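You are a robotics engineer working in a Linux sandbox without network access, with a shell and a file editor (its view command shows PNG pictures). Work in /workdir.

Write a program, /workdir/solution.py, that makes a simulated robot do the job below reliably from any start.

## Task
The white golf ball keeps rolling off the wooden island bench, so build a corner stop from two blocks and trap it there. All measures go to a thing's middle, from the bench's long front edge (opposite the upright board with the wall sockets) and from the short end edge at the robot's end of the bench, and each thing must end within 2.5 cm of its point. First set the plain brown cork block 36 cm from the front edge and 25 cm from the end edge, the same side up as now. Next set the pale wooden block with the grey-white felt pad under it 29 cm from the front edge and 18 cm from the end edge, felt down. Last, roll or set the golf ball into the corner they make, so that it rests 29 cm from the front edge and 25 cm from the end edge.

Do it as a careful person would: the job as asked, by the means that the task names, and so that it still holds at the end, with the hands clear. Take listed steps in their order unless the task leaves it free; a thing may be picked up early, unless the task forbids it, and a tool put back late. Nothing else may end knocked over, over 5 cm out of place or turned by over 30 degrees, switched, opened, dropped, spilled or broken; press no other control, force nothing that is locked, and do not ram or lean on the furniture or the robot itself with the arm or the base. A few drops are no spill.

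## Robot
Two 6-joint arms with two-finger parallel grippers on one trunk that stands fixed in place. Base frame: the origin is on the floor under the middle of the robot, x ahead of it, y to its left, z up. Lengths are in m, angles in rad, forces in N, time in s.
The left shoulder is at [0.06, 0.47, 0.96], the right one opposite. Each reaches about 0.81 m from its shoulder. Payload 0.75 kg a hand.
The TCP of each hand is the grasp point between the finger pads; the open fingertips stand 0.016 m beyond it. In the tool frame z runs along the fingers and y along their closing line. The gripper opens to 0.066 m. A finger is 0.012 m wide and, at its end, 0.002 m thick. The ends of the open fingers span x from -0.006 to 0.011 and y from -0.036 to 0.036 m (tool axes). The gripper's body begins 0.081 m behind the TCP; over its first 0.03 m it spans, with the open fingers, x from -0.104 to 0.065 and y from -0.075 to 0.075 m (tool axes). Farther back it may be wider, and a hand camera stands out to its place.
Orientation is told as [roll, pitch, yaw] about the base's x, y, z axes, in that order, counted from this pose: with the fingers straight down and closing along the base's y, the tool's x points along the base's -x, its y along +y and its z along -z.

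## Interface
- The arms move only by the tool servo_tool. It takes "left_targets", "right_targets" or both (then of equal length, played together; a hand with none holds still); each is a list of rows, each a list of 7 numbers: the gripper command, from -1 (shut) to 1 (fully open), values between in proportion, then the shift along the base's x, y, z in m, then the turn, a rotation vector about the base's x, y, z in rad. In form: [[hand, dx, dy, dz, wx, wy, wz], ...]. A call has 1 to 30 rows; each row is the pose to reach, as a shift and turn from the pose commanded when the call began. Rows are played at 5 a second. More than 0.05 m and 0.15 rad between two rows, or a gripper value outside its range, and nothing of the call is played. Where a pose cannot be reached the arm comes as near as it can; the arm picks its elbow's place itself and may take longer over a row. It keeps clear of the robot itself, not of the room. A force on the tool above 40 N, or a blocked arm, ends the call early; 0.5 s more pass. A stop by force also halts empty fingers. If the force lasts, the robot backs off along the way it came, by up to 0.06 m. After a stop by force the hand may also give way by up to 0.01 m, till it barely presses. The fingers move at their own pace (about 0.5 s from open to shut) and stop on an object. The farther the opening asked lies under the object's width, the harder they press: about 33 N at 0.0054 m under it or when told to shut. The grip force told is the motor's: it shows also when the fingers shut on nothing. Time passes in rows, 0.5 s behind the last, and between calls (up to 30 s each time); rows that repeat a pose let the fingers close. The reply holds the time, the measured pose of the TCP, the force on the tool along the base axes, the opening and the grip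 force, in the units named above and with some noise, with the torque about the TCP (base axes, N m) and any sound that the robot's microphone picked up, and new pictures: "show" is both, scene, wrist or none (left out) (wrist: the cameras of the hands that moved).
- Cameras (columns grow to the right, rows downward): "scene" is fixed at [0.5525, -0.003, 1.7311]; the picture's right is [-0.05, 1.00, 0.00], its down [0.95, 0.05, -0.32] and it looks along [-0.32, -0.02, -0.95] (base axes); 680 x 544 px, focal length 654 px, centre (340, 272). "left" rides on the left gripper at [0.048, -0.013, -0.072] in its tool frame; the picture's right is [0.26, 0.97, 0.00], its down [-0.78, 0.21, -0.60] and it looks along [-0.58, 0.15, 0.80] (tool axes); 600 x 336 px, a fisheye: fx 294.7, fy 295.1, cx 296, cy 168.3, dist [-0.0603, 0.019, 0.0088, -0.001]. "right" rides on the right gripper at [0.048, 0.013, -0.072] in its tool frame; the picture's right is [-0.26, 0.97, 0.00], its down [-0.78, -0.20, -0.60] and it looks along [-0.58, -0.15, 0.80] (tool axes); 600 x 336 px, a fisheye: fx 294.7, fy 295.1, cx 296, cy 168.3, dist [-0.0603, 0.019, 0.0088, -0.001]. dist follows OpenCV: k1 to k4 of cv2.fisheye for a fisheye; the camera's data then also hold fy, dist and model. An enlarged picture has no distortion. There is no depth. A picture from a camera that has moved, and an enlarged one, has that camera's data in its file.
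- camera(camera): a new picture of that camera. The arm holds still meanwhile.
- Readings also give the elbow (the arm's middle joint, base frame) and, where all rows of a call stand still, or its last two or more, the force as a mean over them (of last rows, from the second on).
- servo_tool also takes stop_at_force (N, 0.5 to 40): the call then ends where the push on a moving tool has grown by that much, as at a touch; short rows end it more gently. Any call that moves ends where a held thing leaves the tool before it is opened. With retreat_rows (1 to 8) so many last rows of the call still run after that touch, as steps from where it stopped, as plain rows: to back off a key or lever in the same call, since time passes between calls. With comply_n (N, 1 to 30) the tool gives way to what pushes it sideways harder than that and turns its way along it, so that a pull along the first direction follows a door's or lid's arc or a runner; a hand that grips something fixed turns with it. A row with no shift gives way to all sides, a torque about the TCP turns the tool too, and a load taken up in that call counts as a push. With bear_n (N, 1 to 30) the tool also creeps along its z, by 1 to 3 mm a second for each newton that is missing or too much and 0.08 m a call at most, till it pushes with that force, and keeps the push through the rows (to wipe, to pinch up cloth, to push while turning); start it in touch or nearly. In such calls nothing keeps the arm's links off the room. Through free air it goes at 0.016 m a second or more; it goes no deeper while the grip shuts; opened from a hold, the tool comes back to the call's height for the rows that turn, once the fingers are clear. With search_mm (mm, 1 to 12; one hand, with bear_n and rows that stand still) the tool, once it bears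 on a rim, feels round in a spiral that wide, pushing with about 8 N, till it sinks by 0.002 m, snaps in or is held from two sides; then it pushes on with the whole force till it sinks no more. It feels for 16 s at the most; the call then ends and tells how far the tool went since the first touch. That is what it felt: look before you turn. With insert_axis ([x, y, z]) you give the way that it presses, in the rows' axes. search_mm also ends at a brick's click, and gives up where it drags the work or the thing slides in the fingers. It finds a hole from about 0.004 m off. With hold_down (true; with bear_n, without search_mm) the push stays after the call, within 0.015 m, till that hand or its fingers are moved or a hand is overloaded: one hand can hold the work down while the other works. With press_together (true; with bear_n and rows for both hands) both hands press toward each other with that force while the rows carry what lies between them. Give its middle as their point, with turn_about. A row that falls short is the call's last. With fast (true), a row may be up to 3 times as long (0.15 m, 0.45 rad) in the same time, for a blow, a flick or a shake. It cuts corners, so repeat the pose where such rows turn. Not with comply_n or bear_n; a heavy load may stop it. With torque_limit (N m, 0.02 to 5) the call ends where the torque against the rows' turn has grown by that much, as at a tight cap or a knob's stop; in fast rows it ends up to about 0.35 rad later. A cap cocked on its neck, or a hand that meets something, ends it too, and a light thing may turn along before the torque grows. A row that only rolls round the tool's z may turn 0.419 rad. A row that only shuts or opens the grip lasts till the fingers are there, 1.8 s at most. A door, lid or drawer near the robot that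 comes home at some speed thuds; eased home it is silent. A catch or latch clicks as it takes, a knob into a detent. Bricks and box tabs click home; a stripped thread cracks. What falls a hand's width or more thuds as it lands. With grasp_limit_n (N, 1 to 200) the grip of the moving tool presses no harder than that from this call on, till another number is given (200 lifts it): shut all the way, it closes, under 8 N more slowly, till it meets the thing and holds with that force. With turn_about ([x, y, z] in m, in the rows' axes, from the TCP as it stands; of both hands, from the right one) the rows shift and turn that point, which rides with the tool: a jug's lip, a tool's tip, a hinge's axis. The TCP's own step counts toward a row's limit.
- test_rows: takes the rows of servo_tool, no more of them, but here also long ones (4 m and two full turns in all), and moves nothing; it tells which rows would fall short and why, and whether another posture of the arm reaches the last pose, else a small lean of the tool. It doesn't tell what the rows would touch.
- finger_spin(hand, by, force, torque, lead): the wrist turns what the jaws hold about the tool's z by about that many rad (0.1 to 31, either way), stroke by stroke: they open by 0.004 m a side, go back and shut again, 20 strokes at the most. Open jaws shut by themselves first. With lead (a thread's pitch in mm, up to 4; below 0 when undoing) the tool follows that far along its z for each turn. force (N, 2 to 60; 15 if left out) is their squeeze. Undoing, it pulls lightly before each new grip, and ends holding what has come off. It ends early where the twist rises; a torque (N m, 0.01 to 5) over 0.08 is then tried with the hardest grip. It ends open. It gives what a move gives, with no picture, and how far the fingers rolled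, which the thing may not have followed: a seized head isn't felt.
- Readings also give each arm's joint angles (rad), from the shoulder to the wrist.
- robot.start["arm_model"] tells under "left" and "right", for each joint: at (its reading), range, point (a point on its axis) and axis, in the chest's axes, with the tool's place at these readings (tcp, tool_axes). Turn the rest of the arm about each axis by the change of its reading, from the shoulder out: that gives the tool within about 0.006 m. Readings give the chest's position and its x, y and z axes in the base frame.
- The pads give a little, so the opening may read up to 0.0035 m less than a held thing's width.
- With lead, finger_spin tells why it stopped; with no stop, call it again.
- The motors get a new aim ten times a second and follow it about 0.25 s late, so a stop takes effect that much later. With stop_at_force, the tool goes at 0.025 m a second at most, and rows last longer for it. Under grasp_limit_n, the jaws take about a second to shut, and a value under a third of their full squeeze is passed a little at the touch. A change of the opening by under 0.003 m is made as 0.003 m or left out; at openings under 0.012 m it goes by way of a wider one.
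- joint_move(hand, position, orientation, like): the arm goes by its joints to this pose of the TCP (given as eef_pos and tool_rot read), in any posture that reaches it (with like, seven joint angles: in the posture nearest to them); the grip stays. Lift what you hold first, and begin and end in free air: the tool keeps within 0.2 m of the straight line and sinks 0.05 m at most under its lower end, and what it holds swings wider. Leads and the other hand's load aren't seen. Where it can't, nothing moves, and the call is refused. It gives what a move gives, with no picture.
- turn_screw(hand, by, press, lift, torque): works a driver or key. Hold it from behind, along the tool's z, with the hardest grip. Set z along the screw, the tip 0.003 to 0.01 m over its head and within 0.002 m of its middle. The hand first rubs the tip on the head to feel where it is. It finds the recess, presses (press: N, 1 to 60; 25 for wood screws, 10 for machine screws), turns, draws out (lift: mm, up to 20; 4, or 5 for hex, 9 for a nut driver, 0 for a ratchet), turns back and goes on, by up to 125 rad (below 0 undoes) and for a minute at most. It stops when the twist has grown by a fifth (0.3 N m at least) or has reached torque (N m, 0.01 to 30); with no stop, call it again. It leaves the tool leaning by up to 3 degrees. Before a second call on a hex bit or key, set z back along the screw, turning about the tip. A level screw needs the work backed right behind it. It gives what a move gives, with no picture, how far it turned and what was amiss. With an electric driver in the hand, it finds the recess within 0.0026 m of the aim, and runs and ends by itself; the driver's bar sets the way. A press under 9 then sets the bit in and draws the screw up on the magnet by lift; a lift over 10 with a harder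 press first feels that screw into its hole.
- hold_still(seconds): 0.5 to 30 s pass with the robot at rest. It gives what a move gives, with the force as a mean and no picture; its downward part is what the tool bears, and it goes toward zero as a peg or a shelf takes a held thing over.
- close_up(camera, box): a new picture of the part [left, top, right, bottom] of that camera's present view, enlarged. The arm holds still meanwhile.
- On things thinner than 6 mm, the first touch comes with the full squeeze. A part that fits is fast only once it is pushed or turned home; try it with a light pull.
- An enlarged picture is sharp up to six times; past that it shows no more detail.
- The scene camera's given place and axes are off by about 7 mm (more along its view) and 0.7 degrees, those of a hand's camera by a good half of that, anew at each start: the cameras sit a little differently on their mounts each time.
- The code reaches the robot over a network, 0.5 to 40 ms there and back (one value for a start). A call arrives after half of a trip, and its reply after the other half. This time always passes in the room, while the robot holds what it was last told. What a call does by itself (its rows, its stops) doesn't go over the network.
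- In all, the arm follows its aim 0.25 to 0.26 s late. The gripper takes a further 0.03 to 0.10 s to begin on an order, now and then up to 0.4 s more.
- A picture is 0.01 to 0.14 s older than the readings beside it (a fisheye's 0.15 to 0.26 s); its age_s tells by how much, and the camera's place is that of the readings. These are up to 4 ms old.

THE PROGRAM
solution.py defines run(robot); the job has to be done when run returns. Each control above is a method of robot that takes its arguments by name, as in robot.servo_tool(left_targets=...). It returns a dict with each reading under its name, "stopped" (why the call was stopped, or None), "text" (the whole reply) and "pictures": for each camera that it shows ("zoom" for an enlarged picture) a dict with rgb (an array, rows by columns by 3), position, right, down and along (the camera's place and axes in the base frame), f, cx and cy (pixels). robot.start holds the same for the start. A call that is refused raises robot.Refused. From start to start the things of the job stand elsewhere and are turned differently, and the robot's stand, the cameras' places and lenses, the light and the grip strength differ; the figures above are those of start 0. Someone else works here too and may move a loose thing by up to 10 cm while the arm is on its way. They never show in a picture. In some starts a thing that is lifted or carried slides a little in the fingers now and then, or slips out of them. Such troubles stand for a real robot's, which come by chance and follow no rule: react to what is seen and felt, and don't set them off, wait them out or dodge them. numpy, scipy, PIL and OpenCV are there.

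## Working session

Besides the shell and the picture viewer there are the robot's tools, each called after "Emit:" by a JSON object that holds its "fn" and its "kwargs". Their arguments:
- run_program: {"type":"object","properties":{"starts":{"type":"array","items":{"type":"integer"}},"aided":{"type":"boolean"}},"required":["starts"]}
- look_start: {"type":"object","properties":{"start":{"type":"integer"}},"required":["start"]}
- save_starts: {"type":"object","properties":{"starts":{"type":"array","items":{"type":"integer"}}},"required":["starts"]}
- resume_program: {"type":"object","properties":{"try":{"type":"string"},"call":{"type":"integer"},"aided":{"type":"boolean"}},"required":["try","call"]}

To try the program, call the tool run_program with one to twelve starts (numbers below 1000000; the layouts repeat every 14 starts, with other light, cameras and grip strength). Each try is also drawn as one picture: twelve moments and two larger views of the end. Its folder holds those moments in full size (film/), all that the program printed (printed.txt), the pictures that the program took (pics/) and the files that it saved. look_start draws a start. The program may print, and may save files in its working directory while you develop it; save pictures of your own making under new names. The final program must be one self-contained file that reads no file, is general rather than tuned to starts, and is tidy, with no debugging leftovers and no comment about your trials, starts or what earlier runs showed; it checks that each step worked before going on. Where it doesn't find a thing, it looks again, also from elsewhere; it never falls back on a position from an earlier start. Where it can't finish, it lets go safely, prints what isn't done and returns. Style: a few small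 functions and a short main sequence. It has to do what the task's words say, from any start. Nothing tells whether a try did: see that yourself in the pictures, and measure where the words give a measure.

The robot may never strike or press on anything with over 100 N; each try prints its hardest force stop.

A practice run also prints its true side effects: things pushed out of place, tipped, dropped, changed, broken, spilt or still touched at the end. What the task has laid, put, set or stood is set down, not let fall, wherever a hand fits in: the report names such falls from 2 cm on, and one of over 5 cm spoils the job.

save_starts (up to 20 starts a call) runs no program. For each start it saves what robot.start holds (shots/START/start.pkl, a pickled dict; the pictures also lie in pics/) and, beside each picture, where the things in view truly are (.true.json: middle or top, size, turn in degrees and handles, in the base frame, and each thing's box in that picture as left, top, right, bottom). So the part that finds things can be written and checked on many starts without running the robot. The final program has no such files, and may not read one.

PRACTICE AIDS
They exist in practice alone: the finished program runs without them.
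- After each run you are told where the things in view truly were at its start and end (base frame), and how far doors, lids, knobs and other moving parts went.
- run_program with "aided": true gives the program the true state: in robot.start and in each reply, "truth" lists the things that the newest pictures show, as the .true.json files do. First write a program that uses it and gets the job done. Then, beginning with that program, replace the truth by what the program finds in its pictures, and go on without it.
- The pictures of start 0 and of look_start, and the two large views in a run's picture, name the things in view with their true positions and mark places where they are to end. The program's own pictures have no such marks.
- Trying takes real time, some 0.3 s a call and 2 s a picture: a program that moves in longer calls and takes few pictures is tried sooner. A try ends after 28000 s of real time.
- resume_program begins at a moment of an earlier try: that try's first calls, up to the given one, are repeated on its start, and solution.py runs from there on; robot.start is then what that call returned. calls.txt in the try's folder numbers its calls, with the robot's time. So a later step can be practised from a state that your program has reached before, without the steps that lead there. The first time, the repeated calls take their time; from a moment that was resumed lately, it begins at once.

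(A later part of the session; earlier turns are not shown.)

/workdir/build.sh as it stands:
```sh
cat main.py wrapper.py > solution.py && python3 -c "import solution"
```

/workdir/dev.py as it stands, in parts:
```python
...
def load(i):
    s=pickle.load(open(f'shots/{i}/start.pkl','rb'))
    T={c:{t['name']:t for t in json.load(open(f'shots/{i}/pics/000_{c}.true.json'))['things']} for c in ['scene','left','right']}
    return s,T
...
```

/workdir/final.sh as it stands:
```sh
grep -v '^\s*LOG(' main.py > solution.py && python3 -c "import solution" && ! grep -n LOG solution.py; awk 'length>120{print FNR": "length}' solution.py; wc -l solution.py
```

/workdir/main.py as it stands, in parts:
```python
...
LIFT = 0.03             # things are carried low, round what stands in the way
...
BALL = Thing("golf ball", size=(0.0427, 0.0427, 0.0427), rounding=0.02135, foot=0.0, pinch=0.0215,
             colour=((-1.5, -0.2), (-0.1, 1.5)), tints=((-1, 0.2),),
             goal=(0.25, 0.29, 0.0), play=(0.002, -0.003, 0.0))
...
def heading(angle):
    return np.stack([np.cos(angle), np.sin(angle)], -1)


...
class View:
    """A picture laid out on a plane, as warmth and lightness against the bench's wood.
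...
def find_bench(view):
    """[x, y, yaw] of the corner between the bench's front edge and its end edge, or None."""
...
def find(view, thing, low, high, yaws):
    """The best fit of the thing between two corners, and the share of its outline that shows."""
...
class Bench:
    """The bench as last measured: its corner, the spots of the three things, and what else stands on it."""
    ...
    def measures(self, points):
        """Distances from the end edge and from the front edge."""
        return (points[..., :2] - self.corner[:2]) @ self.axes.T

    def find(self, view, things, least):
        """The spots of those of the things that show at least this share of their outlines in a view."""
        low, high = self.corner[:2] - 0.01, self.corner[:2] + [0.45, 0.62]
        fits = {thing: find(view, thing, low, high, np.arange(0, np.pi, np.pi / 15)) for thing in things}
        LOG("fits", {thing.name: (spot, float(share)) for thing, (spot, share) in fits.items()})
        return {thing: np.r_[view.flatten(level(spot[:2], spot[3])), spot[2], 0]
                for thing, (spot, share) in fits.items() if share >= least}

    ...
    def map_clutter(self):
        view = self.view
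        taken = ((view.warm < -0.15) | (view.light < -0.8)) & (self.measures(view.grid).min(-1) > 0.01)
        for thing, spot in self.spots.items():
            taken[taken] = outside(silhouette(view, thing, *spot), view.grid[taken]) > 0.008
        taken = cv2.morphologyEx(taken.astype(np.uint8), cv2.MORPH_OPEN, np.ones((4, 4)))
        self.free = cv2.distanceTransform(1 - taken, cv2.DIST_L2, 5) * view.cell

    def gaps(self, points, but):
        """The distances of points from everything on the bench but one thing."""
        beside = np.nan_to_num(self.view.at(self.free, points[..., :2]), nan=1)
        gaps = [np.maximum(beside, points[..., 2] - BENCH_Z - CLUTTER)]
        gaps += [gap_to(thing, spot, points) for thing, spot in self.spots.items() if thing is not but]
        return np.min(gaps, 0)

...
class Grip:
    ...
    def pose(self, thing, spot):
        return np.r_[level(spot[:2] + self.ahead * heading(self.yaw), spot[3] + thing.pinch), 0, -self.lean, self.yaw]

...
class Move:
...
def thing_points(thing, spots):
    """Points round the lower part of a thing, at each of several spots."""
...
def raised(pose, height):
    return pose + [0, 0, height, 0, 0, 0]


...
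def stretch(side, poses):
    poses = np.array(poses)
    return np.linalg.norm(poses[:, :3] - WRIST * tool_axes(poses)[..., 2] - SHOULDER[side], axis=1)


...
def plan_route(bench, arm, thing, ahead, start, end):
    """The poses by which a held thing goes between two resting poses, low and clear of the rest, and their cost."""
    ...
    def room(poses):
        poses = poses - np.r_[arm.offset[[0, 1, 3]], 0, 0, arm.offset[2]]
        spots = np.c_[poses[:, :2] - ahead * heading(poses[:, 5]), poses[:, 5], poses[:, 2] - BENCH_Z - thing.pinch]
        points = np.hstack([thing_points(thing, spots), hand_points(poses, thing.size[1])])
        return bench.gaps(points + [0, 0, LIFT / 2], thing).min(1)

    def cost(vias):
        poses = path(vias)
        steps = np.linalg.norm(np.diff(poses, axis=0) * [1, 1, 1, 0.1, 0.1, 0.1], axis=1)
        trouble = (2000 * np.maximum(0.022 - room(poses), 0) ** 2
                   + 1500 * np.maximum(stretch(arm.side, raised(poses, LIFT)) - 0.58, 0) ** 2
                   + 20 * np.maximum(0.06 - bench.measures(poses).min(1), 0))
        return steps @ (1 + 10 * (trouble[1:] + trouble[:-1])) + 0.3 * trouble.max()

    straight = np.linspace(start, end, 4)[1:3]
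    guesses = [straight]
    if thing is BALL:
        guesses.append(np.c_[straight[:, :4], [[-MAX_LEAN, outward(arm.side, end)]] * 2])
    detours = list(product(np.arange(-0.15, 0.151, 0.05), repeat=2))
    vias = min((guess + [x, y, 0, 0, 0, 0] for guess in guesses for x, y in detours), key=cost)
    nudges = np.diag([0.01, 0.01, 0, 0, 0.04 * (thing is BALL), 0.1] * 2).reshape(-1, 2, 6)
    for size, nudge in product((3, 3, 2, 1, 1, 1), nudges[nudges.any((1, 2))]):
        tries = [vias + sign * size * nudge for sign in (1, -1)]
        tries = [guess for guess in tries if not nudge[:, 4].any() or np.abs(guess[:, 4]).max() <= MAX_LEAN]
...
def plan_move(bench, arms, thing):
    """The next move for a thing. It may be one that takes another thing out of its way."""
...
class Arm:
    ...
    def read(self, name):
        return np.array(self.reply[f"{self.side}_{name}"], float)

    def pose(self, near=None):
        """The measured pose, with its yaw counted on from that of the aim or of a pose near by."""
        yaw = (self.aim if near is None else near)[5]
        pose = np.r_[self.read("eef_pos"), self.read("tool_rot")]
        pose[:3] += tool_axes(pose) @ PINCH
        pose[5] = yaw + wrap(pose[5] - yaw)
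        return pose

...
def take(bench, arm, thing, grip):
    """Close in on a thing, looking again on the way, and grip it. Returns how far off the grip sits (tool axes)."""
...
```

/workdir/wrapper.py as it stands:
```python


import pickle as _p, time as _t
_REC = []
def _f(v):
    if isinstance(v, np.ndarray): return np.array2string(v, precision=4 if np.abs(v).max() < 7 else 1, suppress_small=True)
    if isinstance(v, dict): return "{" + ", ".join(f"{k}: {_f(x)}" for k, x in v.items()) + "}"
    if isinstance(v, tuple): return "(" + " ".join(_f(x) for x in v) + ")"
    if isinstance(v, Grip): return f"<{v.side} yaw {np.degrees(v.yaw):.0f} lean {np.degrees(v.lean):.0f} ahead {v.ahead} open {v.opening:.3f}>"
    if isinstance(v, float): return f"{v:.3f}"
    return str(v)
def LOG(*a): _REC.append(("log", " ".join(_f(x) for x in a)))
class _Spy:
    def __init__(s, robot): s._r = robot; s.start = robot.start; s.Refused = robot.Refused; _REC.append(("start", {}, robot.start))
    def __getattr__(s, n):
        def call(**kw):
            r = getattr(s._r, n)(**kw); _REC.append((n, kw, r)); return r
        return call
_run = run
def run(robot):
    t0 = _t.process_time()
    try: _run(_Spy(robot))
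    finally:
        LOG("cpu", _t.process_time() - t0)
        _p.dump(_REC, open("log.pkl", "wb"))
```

View /workdir/runs/024_start1012/film.png

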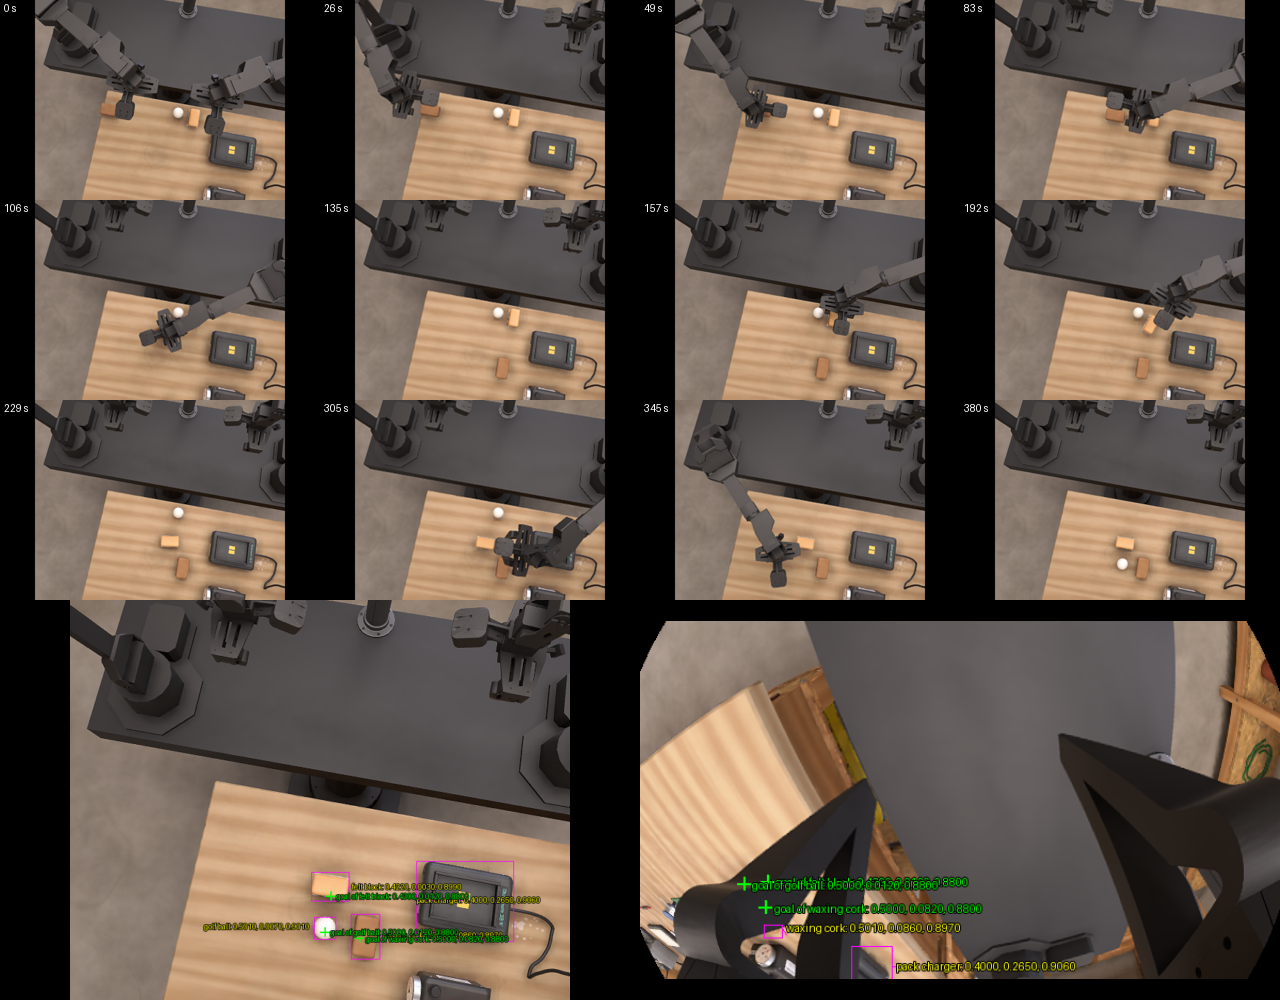

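View /workdir/runs/024_start1015/film.png

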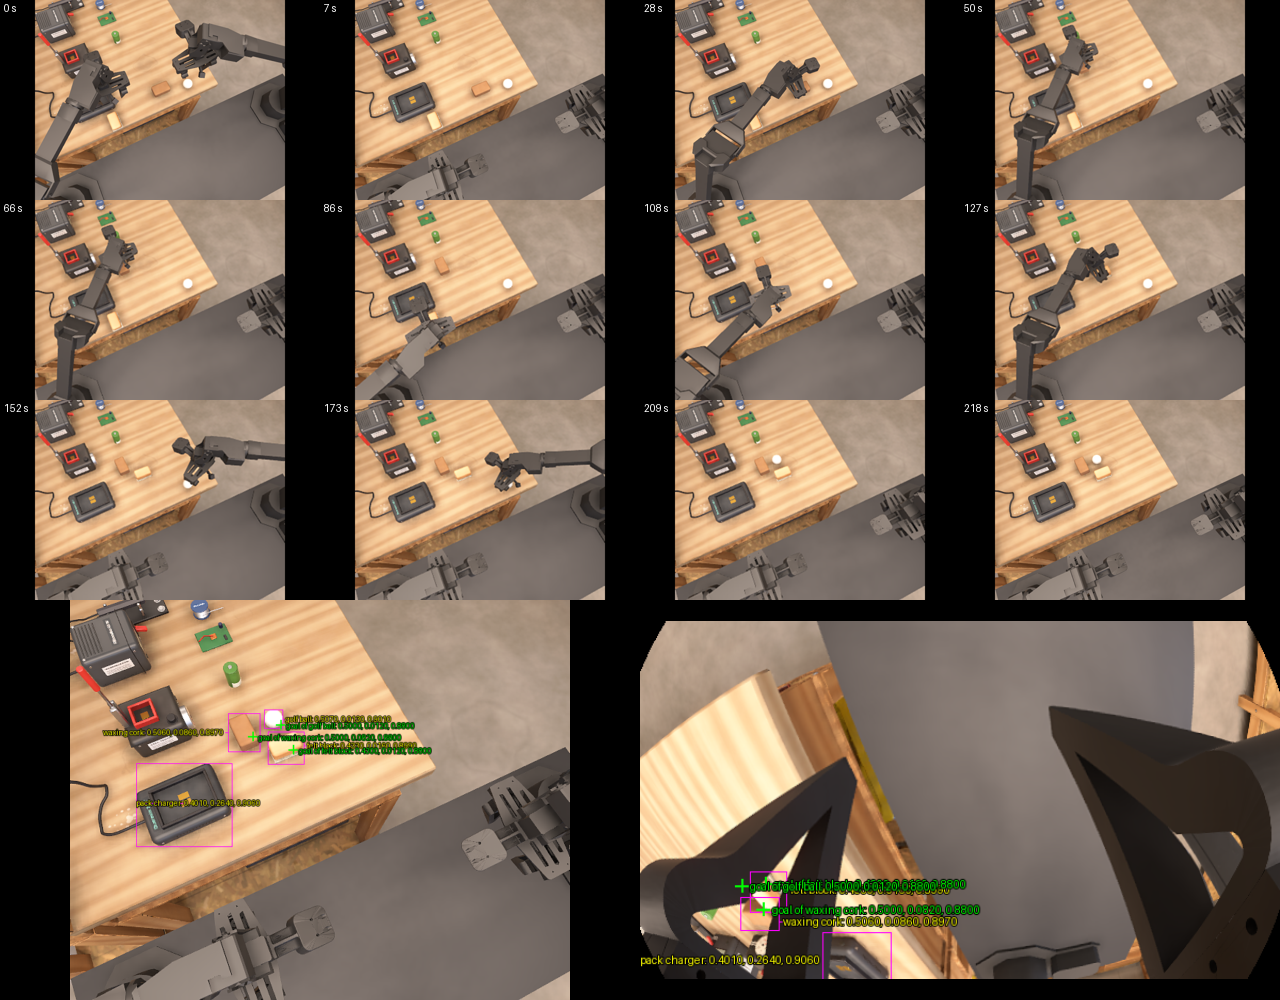

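```bash
cd /workdir && cp solution.py final_v6.py && sh build.sh
```

```text
(no output)
```

Emit:
{"fn": "run_program", "kwargs": {"starts": [1012,1015], "aided": true}}

```text
start 1012: the program ran to its end; ended at 269 s after 145 calls; force stops 0; side effects: none; picture: runs/025_start1012/film.png
truly, at the start (base frame, m): waxing cork middle [0.333, -0.239, 0.897], turned -90.0 degrees; island bench top top [1.35, 0.055, 0.88], turned -90.0 degrees; felt block middle [0.303, 0.099, 0.899], turned 0.0 degrees; golf ball middle [0.294, 0.034, 0.901], turned -122.0 degrees; pack charger middle [0.4, 0.265, 0.906], turned 0.0 degrees; cell test button middle [0.565, 0.215, 0.962], slid to -0.0 (shut 0.0, open 0.005); cell tester probe middle [0.6, 0.306, 1.1], turned to 0.0 degrees (shut 0.0, open 90.0); pack charger cord middle [0.463, 0.417, 0.919]; cell tester middle [0.6, 0.248, 0.952], turned 0.0 degrees; green d cell middle [0.65, 0.055, 0.91], turned 0.0 degrees; pack charger plug middle [0.49, 0.485, 1.01], turned 0.0 degrees
truly, at the end (base frame, m): waxing cork middle [0.501, 0.084, 0.897], turned 1.0 degrees; island bench top top [1.35, 0.055, 0.88], turned -90.0 degrees; felt block middle [0.427, 0.014, 0.899], turned -90.0 degrees; golf ball middle [0.502, 0.007, 0.901], turned -150.0 degrees; pack charger middle [0.4, 0.265, 0.906], turned 0.0 degrees
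truly, parts that move: cell test button slides from 0 (shut) to 5 (open) mm: -0 at the start, -0 to -0 on the way, -0 at the end; cell tester probe turns from 0 (shut) to 90 (open) degrees: 0 at the start, 0 to 0 on the way, 0 at the end; batteries drawer slides from 0 (shut) to 336 (open) mm: 0 at the start, 0 to 0 on the way, 0 at the end; soldering station switch turns from 0 (shut) to 50 (open) degrees: -0 at the start, -0 to -0 on the way, -0 at the end
Done.

start 1015: the program ran to its end; ended at 241 s after 126 calls; force stops 0; side effects: none; picture: runs/025_start1015/film.png
truly, at the start (base frame, m): waxing cork middle [0.331, -0.025, 0.897], turned -90.0 degrees; island bench top top [1.35, 0.055, 0.88], turned -90.0 degrees; felt block middle [0.283, 0.209, 0.899], turned 0.0 degrees; golf ball middle [0.303, -0.142, 0.901], turned -68.0 degrees; pack charger middle [0.4, 0.265, 0.906], turned 0.0 degrees; cell test button middle [0.565, 0.215, 0.962], slid to -0.0 (shut 0.0, open 0.005); cell tester probe middle [0.6, 0.306, 1.1], turned to 0.0 degrees (shut 0.0, open 90.0); pack charger cord middle [0.463, 0.417, 0.919]; cell tester middle [0.6, 0.248, 0.952], turned 0.0 degrees; pack charger plug middle [0.49, 0.485, 1.01], turned 0.0 degrees; green d cell middle [0.65, 0.055, 0.91], turned 0.0 degrees
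truly, at the end (base frame, m): waxing cork middle [0.506, 0.087, 0.897], turned 2.0 degrees; island bench top top [1.35, 0.055, 0.88], turned -90.0 degrees; felt block middle [0.432, 0.016, 0.899], turned -91.0 degrees; golf ball middle [0.506, 0.013, 0.901], turned -71.0 degrees; pack charger middle [0.403, 0.264, 0.906], turned 2.0 degrees
truly, parts that move: cell test button slides from 0 (shut) to 5 (open) mm: -0 at the start, -0 to -0 on the way, -0 at the end; cell tester probe turns from 0 (shut) to 90 (open) degrees: 0 at the start, 0 to 0 on the way, 0 at the end; soldering station switch turns from 0 (shut) to 50 (open) degrees: -0 at the start, -0 to -0 on the way, -0 at the end
Looking again: the cork block is not where it was
Done.
```

```bash
cd /workdir && cp final_v6.py solution.py && python3 score.py 'runs/025*'
```

```text
runs/025_start1012 145 calls |  
  4 C r 90/0>90/0 off(14,-2,-2) grip(-1,1,-2) w0.044 |  
  39 C l -91/15>-0/15 off(14,-3,-7) [52 C moved 2,-2,1] grip(0,-2,-1) w0.044 | c(5,2) 
  73 F l -1/15>-90/15 off(18,-2,-3) [87 F moved 0,3,0] grip(-0,1,-1) w0.039 | c(5,2) f(0,2) 
  110 B r 47/5>20/30 off(12,-4,-5) [121 B moved 4,-4,0] grip(2,-1,-0) w0.040 | c(5,2) f(1,2) g(6,-6)
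runs/025_start1015 126 calls |  
  4 C l -90/15>-0/15 [10 C moved 39,-47,0] [11 share 0.00] |  
  15 C l -88/25>-0/25 off(-6,-18,-1) [28 C moved 3,-1,1] grip(1,-4,-1) w0.044 | c(2,3) 
  50 F l -0/20>-90/20 off(-6,-17,-6) [64 F moved 0,4,0] grip(-1,2,0) w0.039 | c(2,3) f(-2,1) 
  87 B r 25/0>19/35 off(-4,-9,-1) grip(1,-2,-1) w0.040 | c(2,3) f(-2,1) g(1,-2)
```

```bash
cd /workdir && cat > ch.py <<'E'
import pickle,sys,numpy as np
L=pickle.load(open(sys.argv[1]+'/log.pkl','rb')); n=0; last=None; a,b=int(sys.argv[2]),int(sys.argv[3])
for e in L:
    if e[0]=='log':
        if a<=n<=b and e[1].split()[0] in('move','route','grip','offset','bench'): print('   ',e[1][:260])
        continue
    if e[0]!='start': n+=1
    T={t['name']:t for t in e[2].get('truth') or []}
    c=T.get('pack charger'); f=T.get('felt block')
    if c and (last is None or np.abs(np.array(c['centre'])-last).max()>.0004 ): last=np.array(c['centre']); print(n,'CHARGER',c['centre'],c['yaw'],c['size'])
    if a<=n<=b and e[0]=='servo_tool': print(n,np.round(e[2]['left_eef_pos'],3),np.round(e[2]['left_tool_rot'],2),'w',e[2]['left_gripper_width'],'F',e[2]['left_contact_force'],f and f['centre'],c and c['centre'])
E
python3 ch.py runs/025_start1015 50 69
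```

```text
0 CHARGER [0.4, 0.265, 0.906] 0.0 [0.125, 0.17, 0.052]
    bench [ 0.2588 -0.264  -0.004 ] {cork block: ([0.2517 0.3629] [0.5119 0.0979 0.052  0.    ]), felt block: ([0.0292 0.4854] [ 0.2899  0.2213 -0.0035  0.    ]), golf ball: ([0.0472 0.1336] [ 0.3065 -0.1307 -0.0208  0.    ])}
    route 0.009 0.566 1.445 [ 0.3326  0.0879 -0.3491 -0.0273  0.3813  0.0526 -0.3491 -0.751 ]
    move felt block [0.4359 0.0253 1.5668 0.    ] <left yaw -0 lean 20 ahead 0 open 0.066> <left yaw -90 lean 20 ahead 0 open 0.054>
51 [0.22  0.208 1.019] [-0.   -0.35 -0.02] w 0.0658 F [-4.0, 9.9, -3.0] [0.283, 0.209, 0.899] [0.4, 0.265, 0.906]
52 [0.225 0.197 1.001] [-0.01 -0.35  0.  ] w 0.0658 F [-0.8, -1.3, 7.1] [0.283, 0.209, 0.899] [0.4, 0.265, 0.906]
53 [0.223 0.203 0.992] [ 0.01 -0.35 -0.  ] w 0.0658 F [1.8, -7.4, 4.0] [0.283, 0.209, 0.899] [0.4, 0.265, 0.906]
54 [0.223 0.203 0.991] [ 0.01 -0.35 -0.  ] w 0.0658 F [1.1, -8.0, 2.3] [0.283, 0.209, 0.899] [0.4, 0.265, 0.906]
55 [0.223 0.203 0.991] [ 0.01 -0.35 -0.  ] w 0.0658 F [0.9, -6.9, 2.9] [0.283, 0.209, 0.899] [0.4, 0.265, 0.906]
56 [0.245 0.202 0.968] [-0.02 -0.35  0.  ] w 0.0658 F [-0.8, -1.7, 6.3] [0.283, 0.209, 0.899] [0.4, 0.265, 0.906]
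57 [0.245 0.203 0.968] [-0.02 -0.35  0.  ] w 0.0658 F [-0.5, -2.2, 6.2] [0.283, 0.209, 0.899] [0.4, 0.265, 0.906]
58 [0.269 0.202 0.937] [-0.   -0.35 -0.01] w 0.0658 F [-0.5, -2.2, 5.7] [0.283, 0.209, 0.899] [0.4, 0.265, 0.906]
59 [0.268 0.201 0.936] [ 0.   -0.35 -0.01] w 0.0658 F [2.1, -0.3, 4.3] [0.283, 0.209, 0.899] [0.4, 0.265, 0.906]
60 [0.268 0.202 0.936] [ 0.   -0.35 -0.01] w 0.0658 F [2.0, 0.4, 4.4] [0.283, 0.209, 0.899] [0.4, 0.265, 0.906]
62 [0.283 0.206 0.909] [ 0.01 -0.36 -0.01] w 0.0658 F [-0.2, -1.4, 7.3] [0.283, 0.209, 0.899] [0.4, 0.265, 0.906]
    offset [-0.006  -0.0174  0.0028 -0.0055]
63 [0.283 0.206 0.909] [ 0.01 -0.35 -0.01] w 0.049 F [-1.9, -0.6, 4.6] [0.283, 0.209, 0.899] [0.4, 0.265, 0.906]
64 [0.284 0.206 0.908] [ 0.01 -0.36 -0.02] w 0.0391 F [1.8, -5.4, 11.3] [0.283, 0.213, 0.899] [0.4, 0.265, 0.906]
    grip [-1.3  2.2  0.1  7.  -6.9 -8.1] 0.039 33.100
    route 0.007 0.563 1.480 [ 0.3317  0.1004 -0.3537 -0.234   0.4108  0.0248 -0.3514 -1.353 ]
65 [0.281 0.211 0.93 ] [ 0.03 -0.34 -0.03] w 0.0391 F [1.5, -0.5, -10.4] [0.28, 0.218, 0.921] [0.4, 0.265, 0.906]
66 CHARGER [0.403, 0.264, 0.906] 2.0 [0.125, 0.17, 0.052]
66 [0.33  0.104 0.939] [ 0.   -0.35 -0.23] w 0.0391 F [-7.4, 12.3, -1.0] [0.33, 0.112, 0.929] [0.403, 0.264, 0.906]
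67 [0.408 0.027 0.936] [-0.02 -0.34 -1.35] w 0.0391 F [-15.6, 16.7, -4.2] [0.409, 0.035, 0.927] [0.403, 0.264, 0.906]
68 [0.408 0.027 0.936] [-0.02 -0.34 -1.35] w 0.0391 F [-14.6, 15.6, -3.2] [0.409, 0.035, 0.927] [0.403, 0.264, 0.906]
69 [0.428 0.011 0.936] [-0.03 -0.34 -1.57] w 0.0391 F [-18.6, 18.7, -4.7] [0.43, 0.02, 0.927] [0.403, 0.264, 0.906]
```

```bash
cd /workdir && cat > rt.py <<'E'
import pickle,glob,sys,numpy as np
for d in sorted(sum((glob.glob(a) for a in sys.argv[1:]),[])):
    L=pickle.load(open(d+'/log.pkl','rb')); prev=''; out=[]; ch=[]
    for e in L:
        if e[0]=='log':
            t=e[1]
            if t.startswith('move'): cur=t.split()[1][0]
            if t.startswith('route') and prev.startswith('grip') and float(t.split()[1])<.014: out.append(cur+' '+t.split()[1])
            prev=t
        else: ch+=[t['centre'] for t in e[2].get('truth') or [] if t['name']=='pack charger']
    m=np.abs(np.array(ch)-ch[0]).max()
    if out or m>0: print(d[5:],int(d.split('start')[1])%14,out,'charger moved %.0f'%(m*1e3))
E
python3 rt.py 'runs/015*' 'runs/019*' 'runs/020*' 'runs/022*' 'runs/025*'
cat > t27.py <<'E'
"""plan the felt block's route in given runs and measure it against the true charger"""
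import pickle,sys,numpy as np,glob,importlib,types
M=importlib.import_module(sys.argv[1]); M.LOG=lambda *a:None
for d in sorted(sum((glob.glob(a) for a in sys.argv[2:]),[])):
    L=pickle.load(open(d+'/log.pkl','rb')); robot=types.SimpleNamespace(start=L[0][2]); corner=None
    for e in L:
        if e[0]=='camera':
            r=e[2]
            if corner is None: corner=M.find_bench(M.View(r['pictures']['scene']))
        if e[0]=='log' and e[1].startswith('move felt'): break
    v=M.View(r['pictures']['scene']); b=M.Bench(v,corner); b.spots=b.find(v,M.THINGS,.6); b.map_clutter()
    T={t['name']:t for t in r['truth']}; off=b.spots[M.FELT][:2]-T['felt block']['centre'][:2]
    arms={s:M.Arm(robot,s) for s in M.SHOULDER}; mv=M.plan_move(b,arms,M.FELT); arm=arms[mv.take.side]
    P,c=M.plan_route(b,arm,M.FELT,mv.take.ahead,mv.take.pose(M.FELT,b.spots[M.FELT]),mv.leave.pose(M.FELT,mv.target))
    Q=np.vstack([np.linspace(a,z,40) for a,z in zip(P,P[1:])]); S=np.c_[Q[:,:2]-mv.take.ahead*M.heading(Q[:,5]),Q[:,5],0*Q[:,0]]
    pts=M.thing_points(M.FELT,S); ch=np.array(T['pack charger']['centre'][:2])+off
    g=np.linalg.norm(np.maximum(np.abs(pts[...,:2]-ch)-[.0625,.085],0),axis=-1).min()
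    print(d[5:],'true gap %.0f'%(g*1e3),'mapped %.0f'%(1e3*b.gaps(pts,M.FELT).min()),'edge %.0f'%(1e3*b.measures(Q).min()),'start edge %.0f'%(1e3*b.measures(Q[0]).min()),P[1:-1][:,[0,1,5]].round(3).tolist(),round(c,2))
E
python3 t27.py main runs/025_start1015 runs/020_start301 runs/015_start119 runs/010_start7 runs/011_start21 runs/013_start105 runs/014_start105 runs/020_start302 runs/020_start311
```

```text
015_start118 6 ['f 0.013'] charger moved 0
015_start119 7 ['f 0.013'] charger moved 0
020_start301 7 ['f 0.006'] charger moved 0
020_start304 10 ['c 0.000', 'c 0.007'] charger moved 0
020_start311 3 ['f 0.006'] charger moved 0
022_start401 9 ['f 0.011'] charger moved 0
025_start1015 7 ['f 0.007'] charger moved 3
010_start7 true gap 0 mapped 9 edge 36 start edge 36 [[0.338, 0.08, -0.325], [0.405, 0.035, -1.344]] 0.95
011_start21 true gap 4 mapped 9 edge 33 start edge 33 [[0.316, 0.072, -0.021], [0.373, 0.038, -0.847]] 1.23
014_start105 true gap 6 mapped 11 edge 38 start edge 38 [[0.313, 0.059, -0.126], [0.4, 0.014, -1.347]] 1.03
015_start119 true gap 6 mapped 9 edge 35 start edge 35 [[0.318, 0.028, -0.222], [0.346, 0.023, -0.646]] 1.3
020_start301 true gap 6 mapped 9 edge 33 start edge 33 [[0.328, 0.078, 0.161], [0.386, 0.043, -0.758]] 1.35
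020_start302 true gap 21 mapped 25 edge 53 start edge 53 [[0.347, 0.1, -0.534], [0.378, 0.059, -1.053]] 0.29
020_start311 true gap 28 mapped 22 edge 88 start edge 88 [[0.358, 0.062, -0.731], [0.377, 0.046, -1.05]] 0.22
025_start1015 true gap 0 mapped 9 edge 29 start edge 29 [[0.339, 0.096, -0.127], [0.417, 0.041, -1.251]] 1.19
```

```bash
cd /workdir && python3 - <<'E'
s=open('main.py').read()
old='''        trouble = (2000 * np.maximum(0.022 - room(poses), 0) ** 2
                   + 1500 * np.maximum(stretch(arm.side, raised(poses, LIFT)) - 0.58, 0) ** 2
                   + 20 * np.maximum(0.06 - bench.measures(poses).min(1), 0))
'''
new='''        trouble = (4000 * np.maximum(0.022 - room(poses), 0) ** 2
                   + 1500 * np.maximum(stretch(arm.side, raised(poses, LIFT)) - 0.58, 0) ** 2
                   + 20 * np.maximum((0.06 if thing is BALL else 0.03) - bench.measures(poses).min(1), 0))
'''
assert old in s
open('main_b.py','w').write(s.replace(old,new))
open('main_a.py','w').write(s.replace(old,new.replace('4000','2000')))
E
R="runs/025_start1015 runs/020_start301 runs/015_start119 runs/010_start7 runs/011_start21 runs/014_start105 runs/020_start302 runs/020_start311 runs/015_start118 runs/022_start401"
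(python3 t27.py main_a $R > /tmp/a.txt &  python3 t27.py main_b $R > /tmp/b.txt; wait); cat /tmp/a.txt; echo; cat /tmp/b.txt
```

```text
010_start7 true gap 15 mapped 24 edge 33 start edge 36 [[0.278, 0.18, -0.225], [0.355, 0.095, -0.944]] 0.3
011_start21 true gap 12 mapped 19 edge 31 start edge 33 [[0.276, 0.152, -0.021], [0.383, 0.038, -1.147]] 0.31
014_start105 true gap 19 mapped 20 edge 34 start edge 38 [[0.273, 0.149, -0.226], [0.35, 0.074, -0.947]] 0.3
015_start118 true gap 77 mapped 23 edge 110 start edge 110 [[0.372, 0.053, -0.51], [0.395, 0.031, -1.035]] 0.18
015_start119 true gap 14 mapped 18 edge 32 start edge 35 [[0.268, 0.168, -0.022], [0.366, 0.053, -1.146]] 0.33
020_start301 true gap 19 mapped 18 edge 30 start edge 33 [[0.288, 0.158, -0.039], [0.386, 0.063, -1.058]] 0.33
020_start302 true gap 21 mapped 25 edge 53 start edge 53 [[0.337, 0.1, -0.534], [0.378, 0.059, -1.053]] 0.23
020_start311 true gap 28 mapped 22 edge 88 start edge 88 [[0.358, 0.062, -0.731], [0.377, 0.046, -1.05]] 0.22
022_start401 true gap 123 mapped 12 edge 176 start edge 183 [[0.426, 0.034, -0.027], [0.424, 0.028, -0.243]] 0.24
025_start1015 true gap 10 mapped 21 edge 28 start edge 29 [[0.289, 0.186, -0.127], [0.337, 0.111, -0.651]] 0.34

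010_start7 true gap 15 mapped 24 edge 33 start edge 36 [[0.278, 0.18, -0.225], [0.355, 0.095, -0.944]] 0.3
011_start21 true gap 13 mapped 19 edge 31 start edge 33 [[0.276, 0.152, -0.021], [0.363, 0.048, -1.047]] 0.32
014_start105 true gap 19 mapped 21 edge 34 start edge 38 [[0.273, 0.149, -0.126], [0.35, 0.074, -0.947]] 0.31
015_start118 true gap 77 mapped 23 edge 110 start edge 110 [[0.372, 0.053, -0.51], [0.395, 0.031, -1.035]] 0.18
015_start119 true gap 19 mapped 18 edge 32 start edge 35 [[0.268, 0.148, 0.078], [0.366, 0.063, -1.046]] 0.38
020_start301 true gap 18 mapped 18 edge 30 start edge 33 [[0.288, 0.158, 0.061], [0.386, 0.063, -1.058]] 0.35
020_start302 true gap 21 mapped 25 edge 53 start edge 53 [[0.337, 0.1, -0.534], [0.378, 0.059, -1.053]] 0.23
020_start311 true gap 28 mapped 22 edge 88 start edge 88 [[0.368, 0.062, -0.631], [0.387, 0.046, -1.05]] 0.22
022_start401 true gap 128 mapped 12 edge 168 start edge 183 [[0.426, 0.024, -0.127], [0.414, 0.018, -1.043]] 0.31
025_start1015 true gap 10 mapped 21 edge 28 start edge 29 [[0.289, 0.186, -0.127], [0.337, 0.111, -0.751]] 0.34
```

```bash
cd /workdir && python3 - <<'E'
s=open('main.py').read()
s=s.replace("+ 20 * np.maximum(0.06 - bench.measures(poses).min(1), 0))","+ 20 * np.maximum(brink - bench.measures(poses).min(1), 0))")
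s=s.replace("    straight = np.linspace(start, end, 4)[1:3]\n","    brink = 0.06 if thing is BALL else 0.03     # kept from the bench's edges, in case the thing slips out\n    straight = np.linspace(start, end, 4)[1:3]\n")
open('main.py','w').write(s)
E
cp main.py main_v7.py; sh final.sh; diff final_v6.py solution.py; cp solution.py final_v7.py
```

```text
851 solution.py
496c496
<                    + 20 * np.maximum(0.06 - bench.measures(poses).min(1), 0))
---
>                    + 20 * np.maximum(brink - bench.measures(poses).min(1), 0))
498a499
>     brink = 0.06 if thing is BALL else 0.03     # kept from the bench's edges, in case the thing slips out
```

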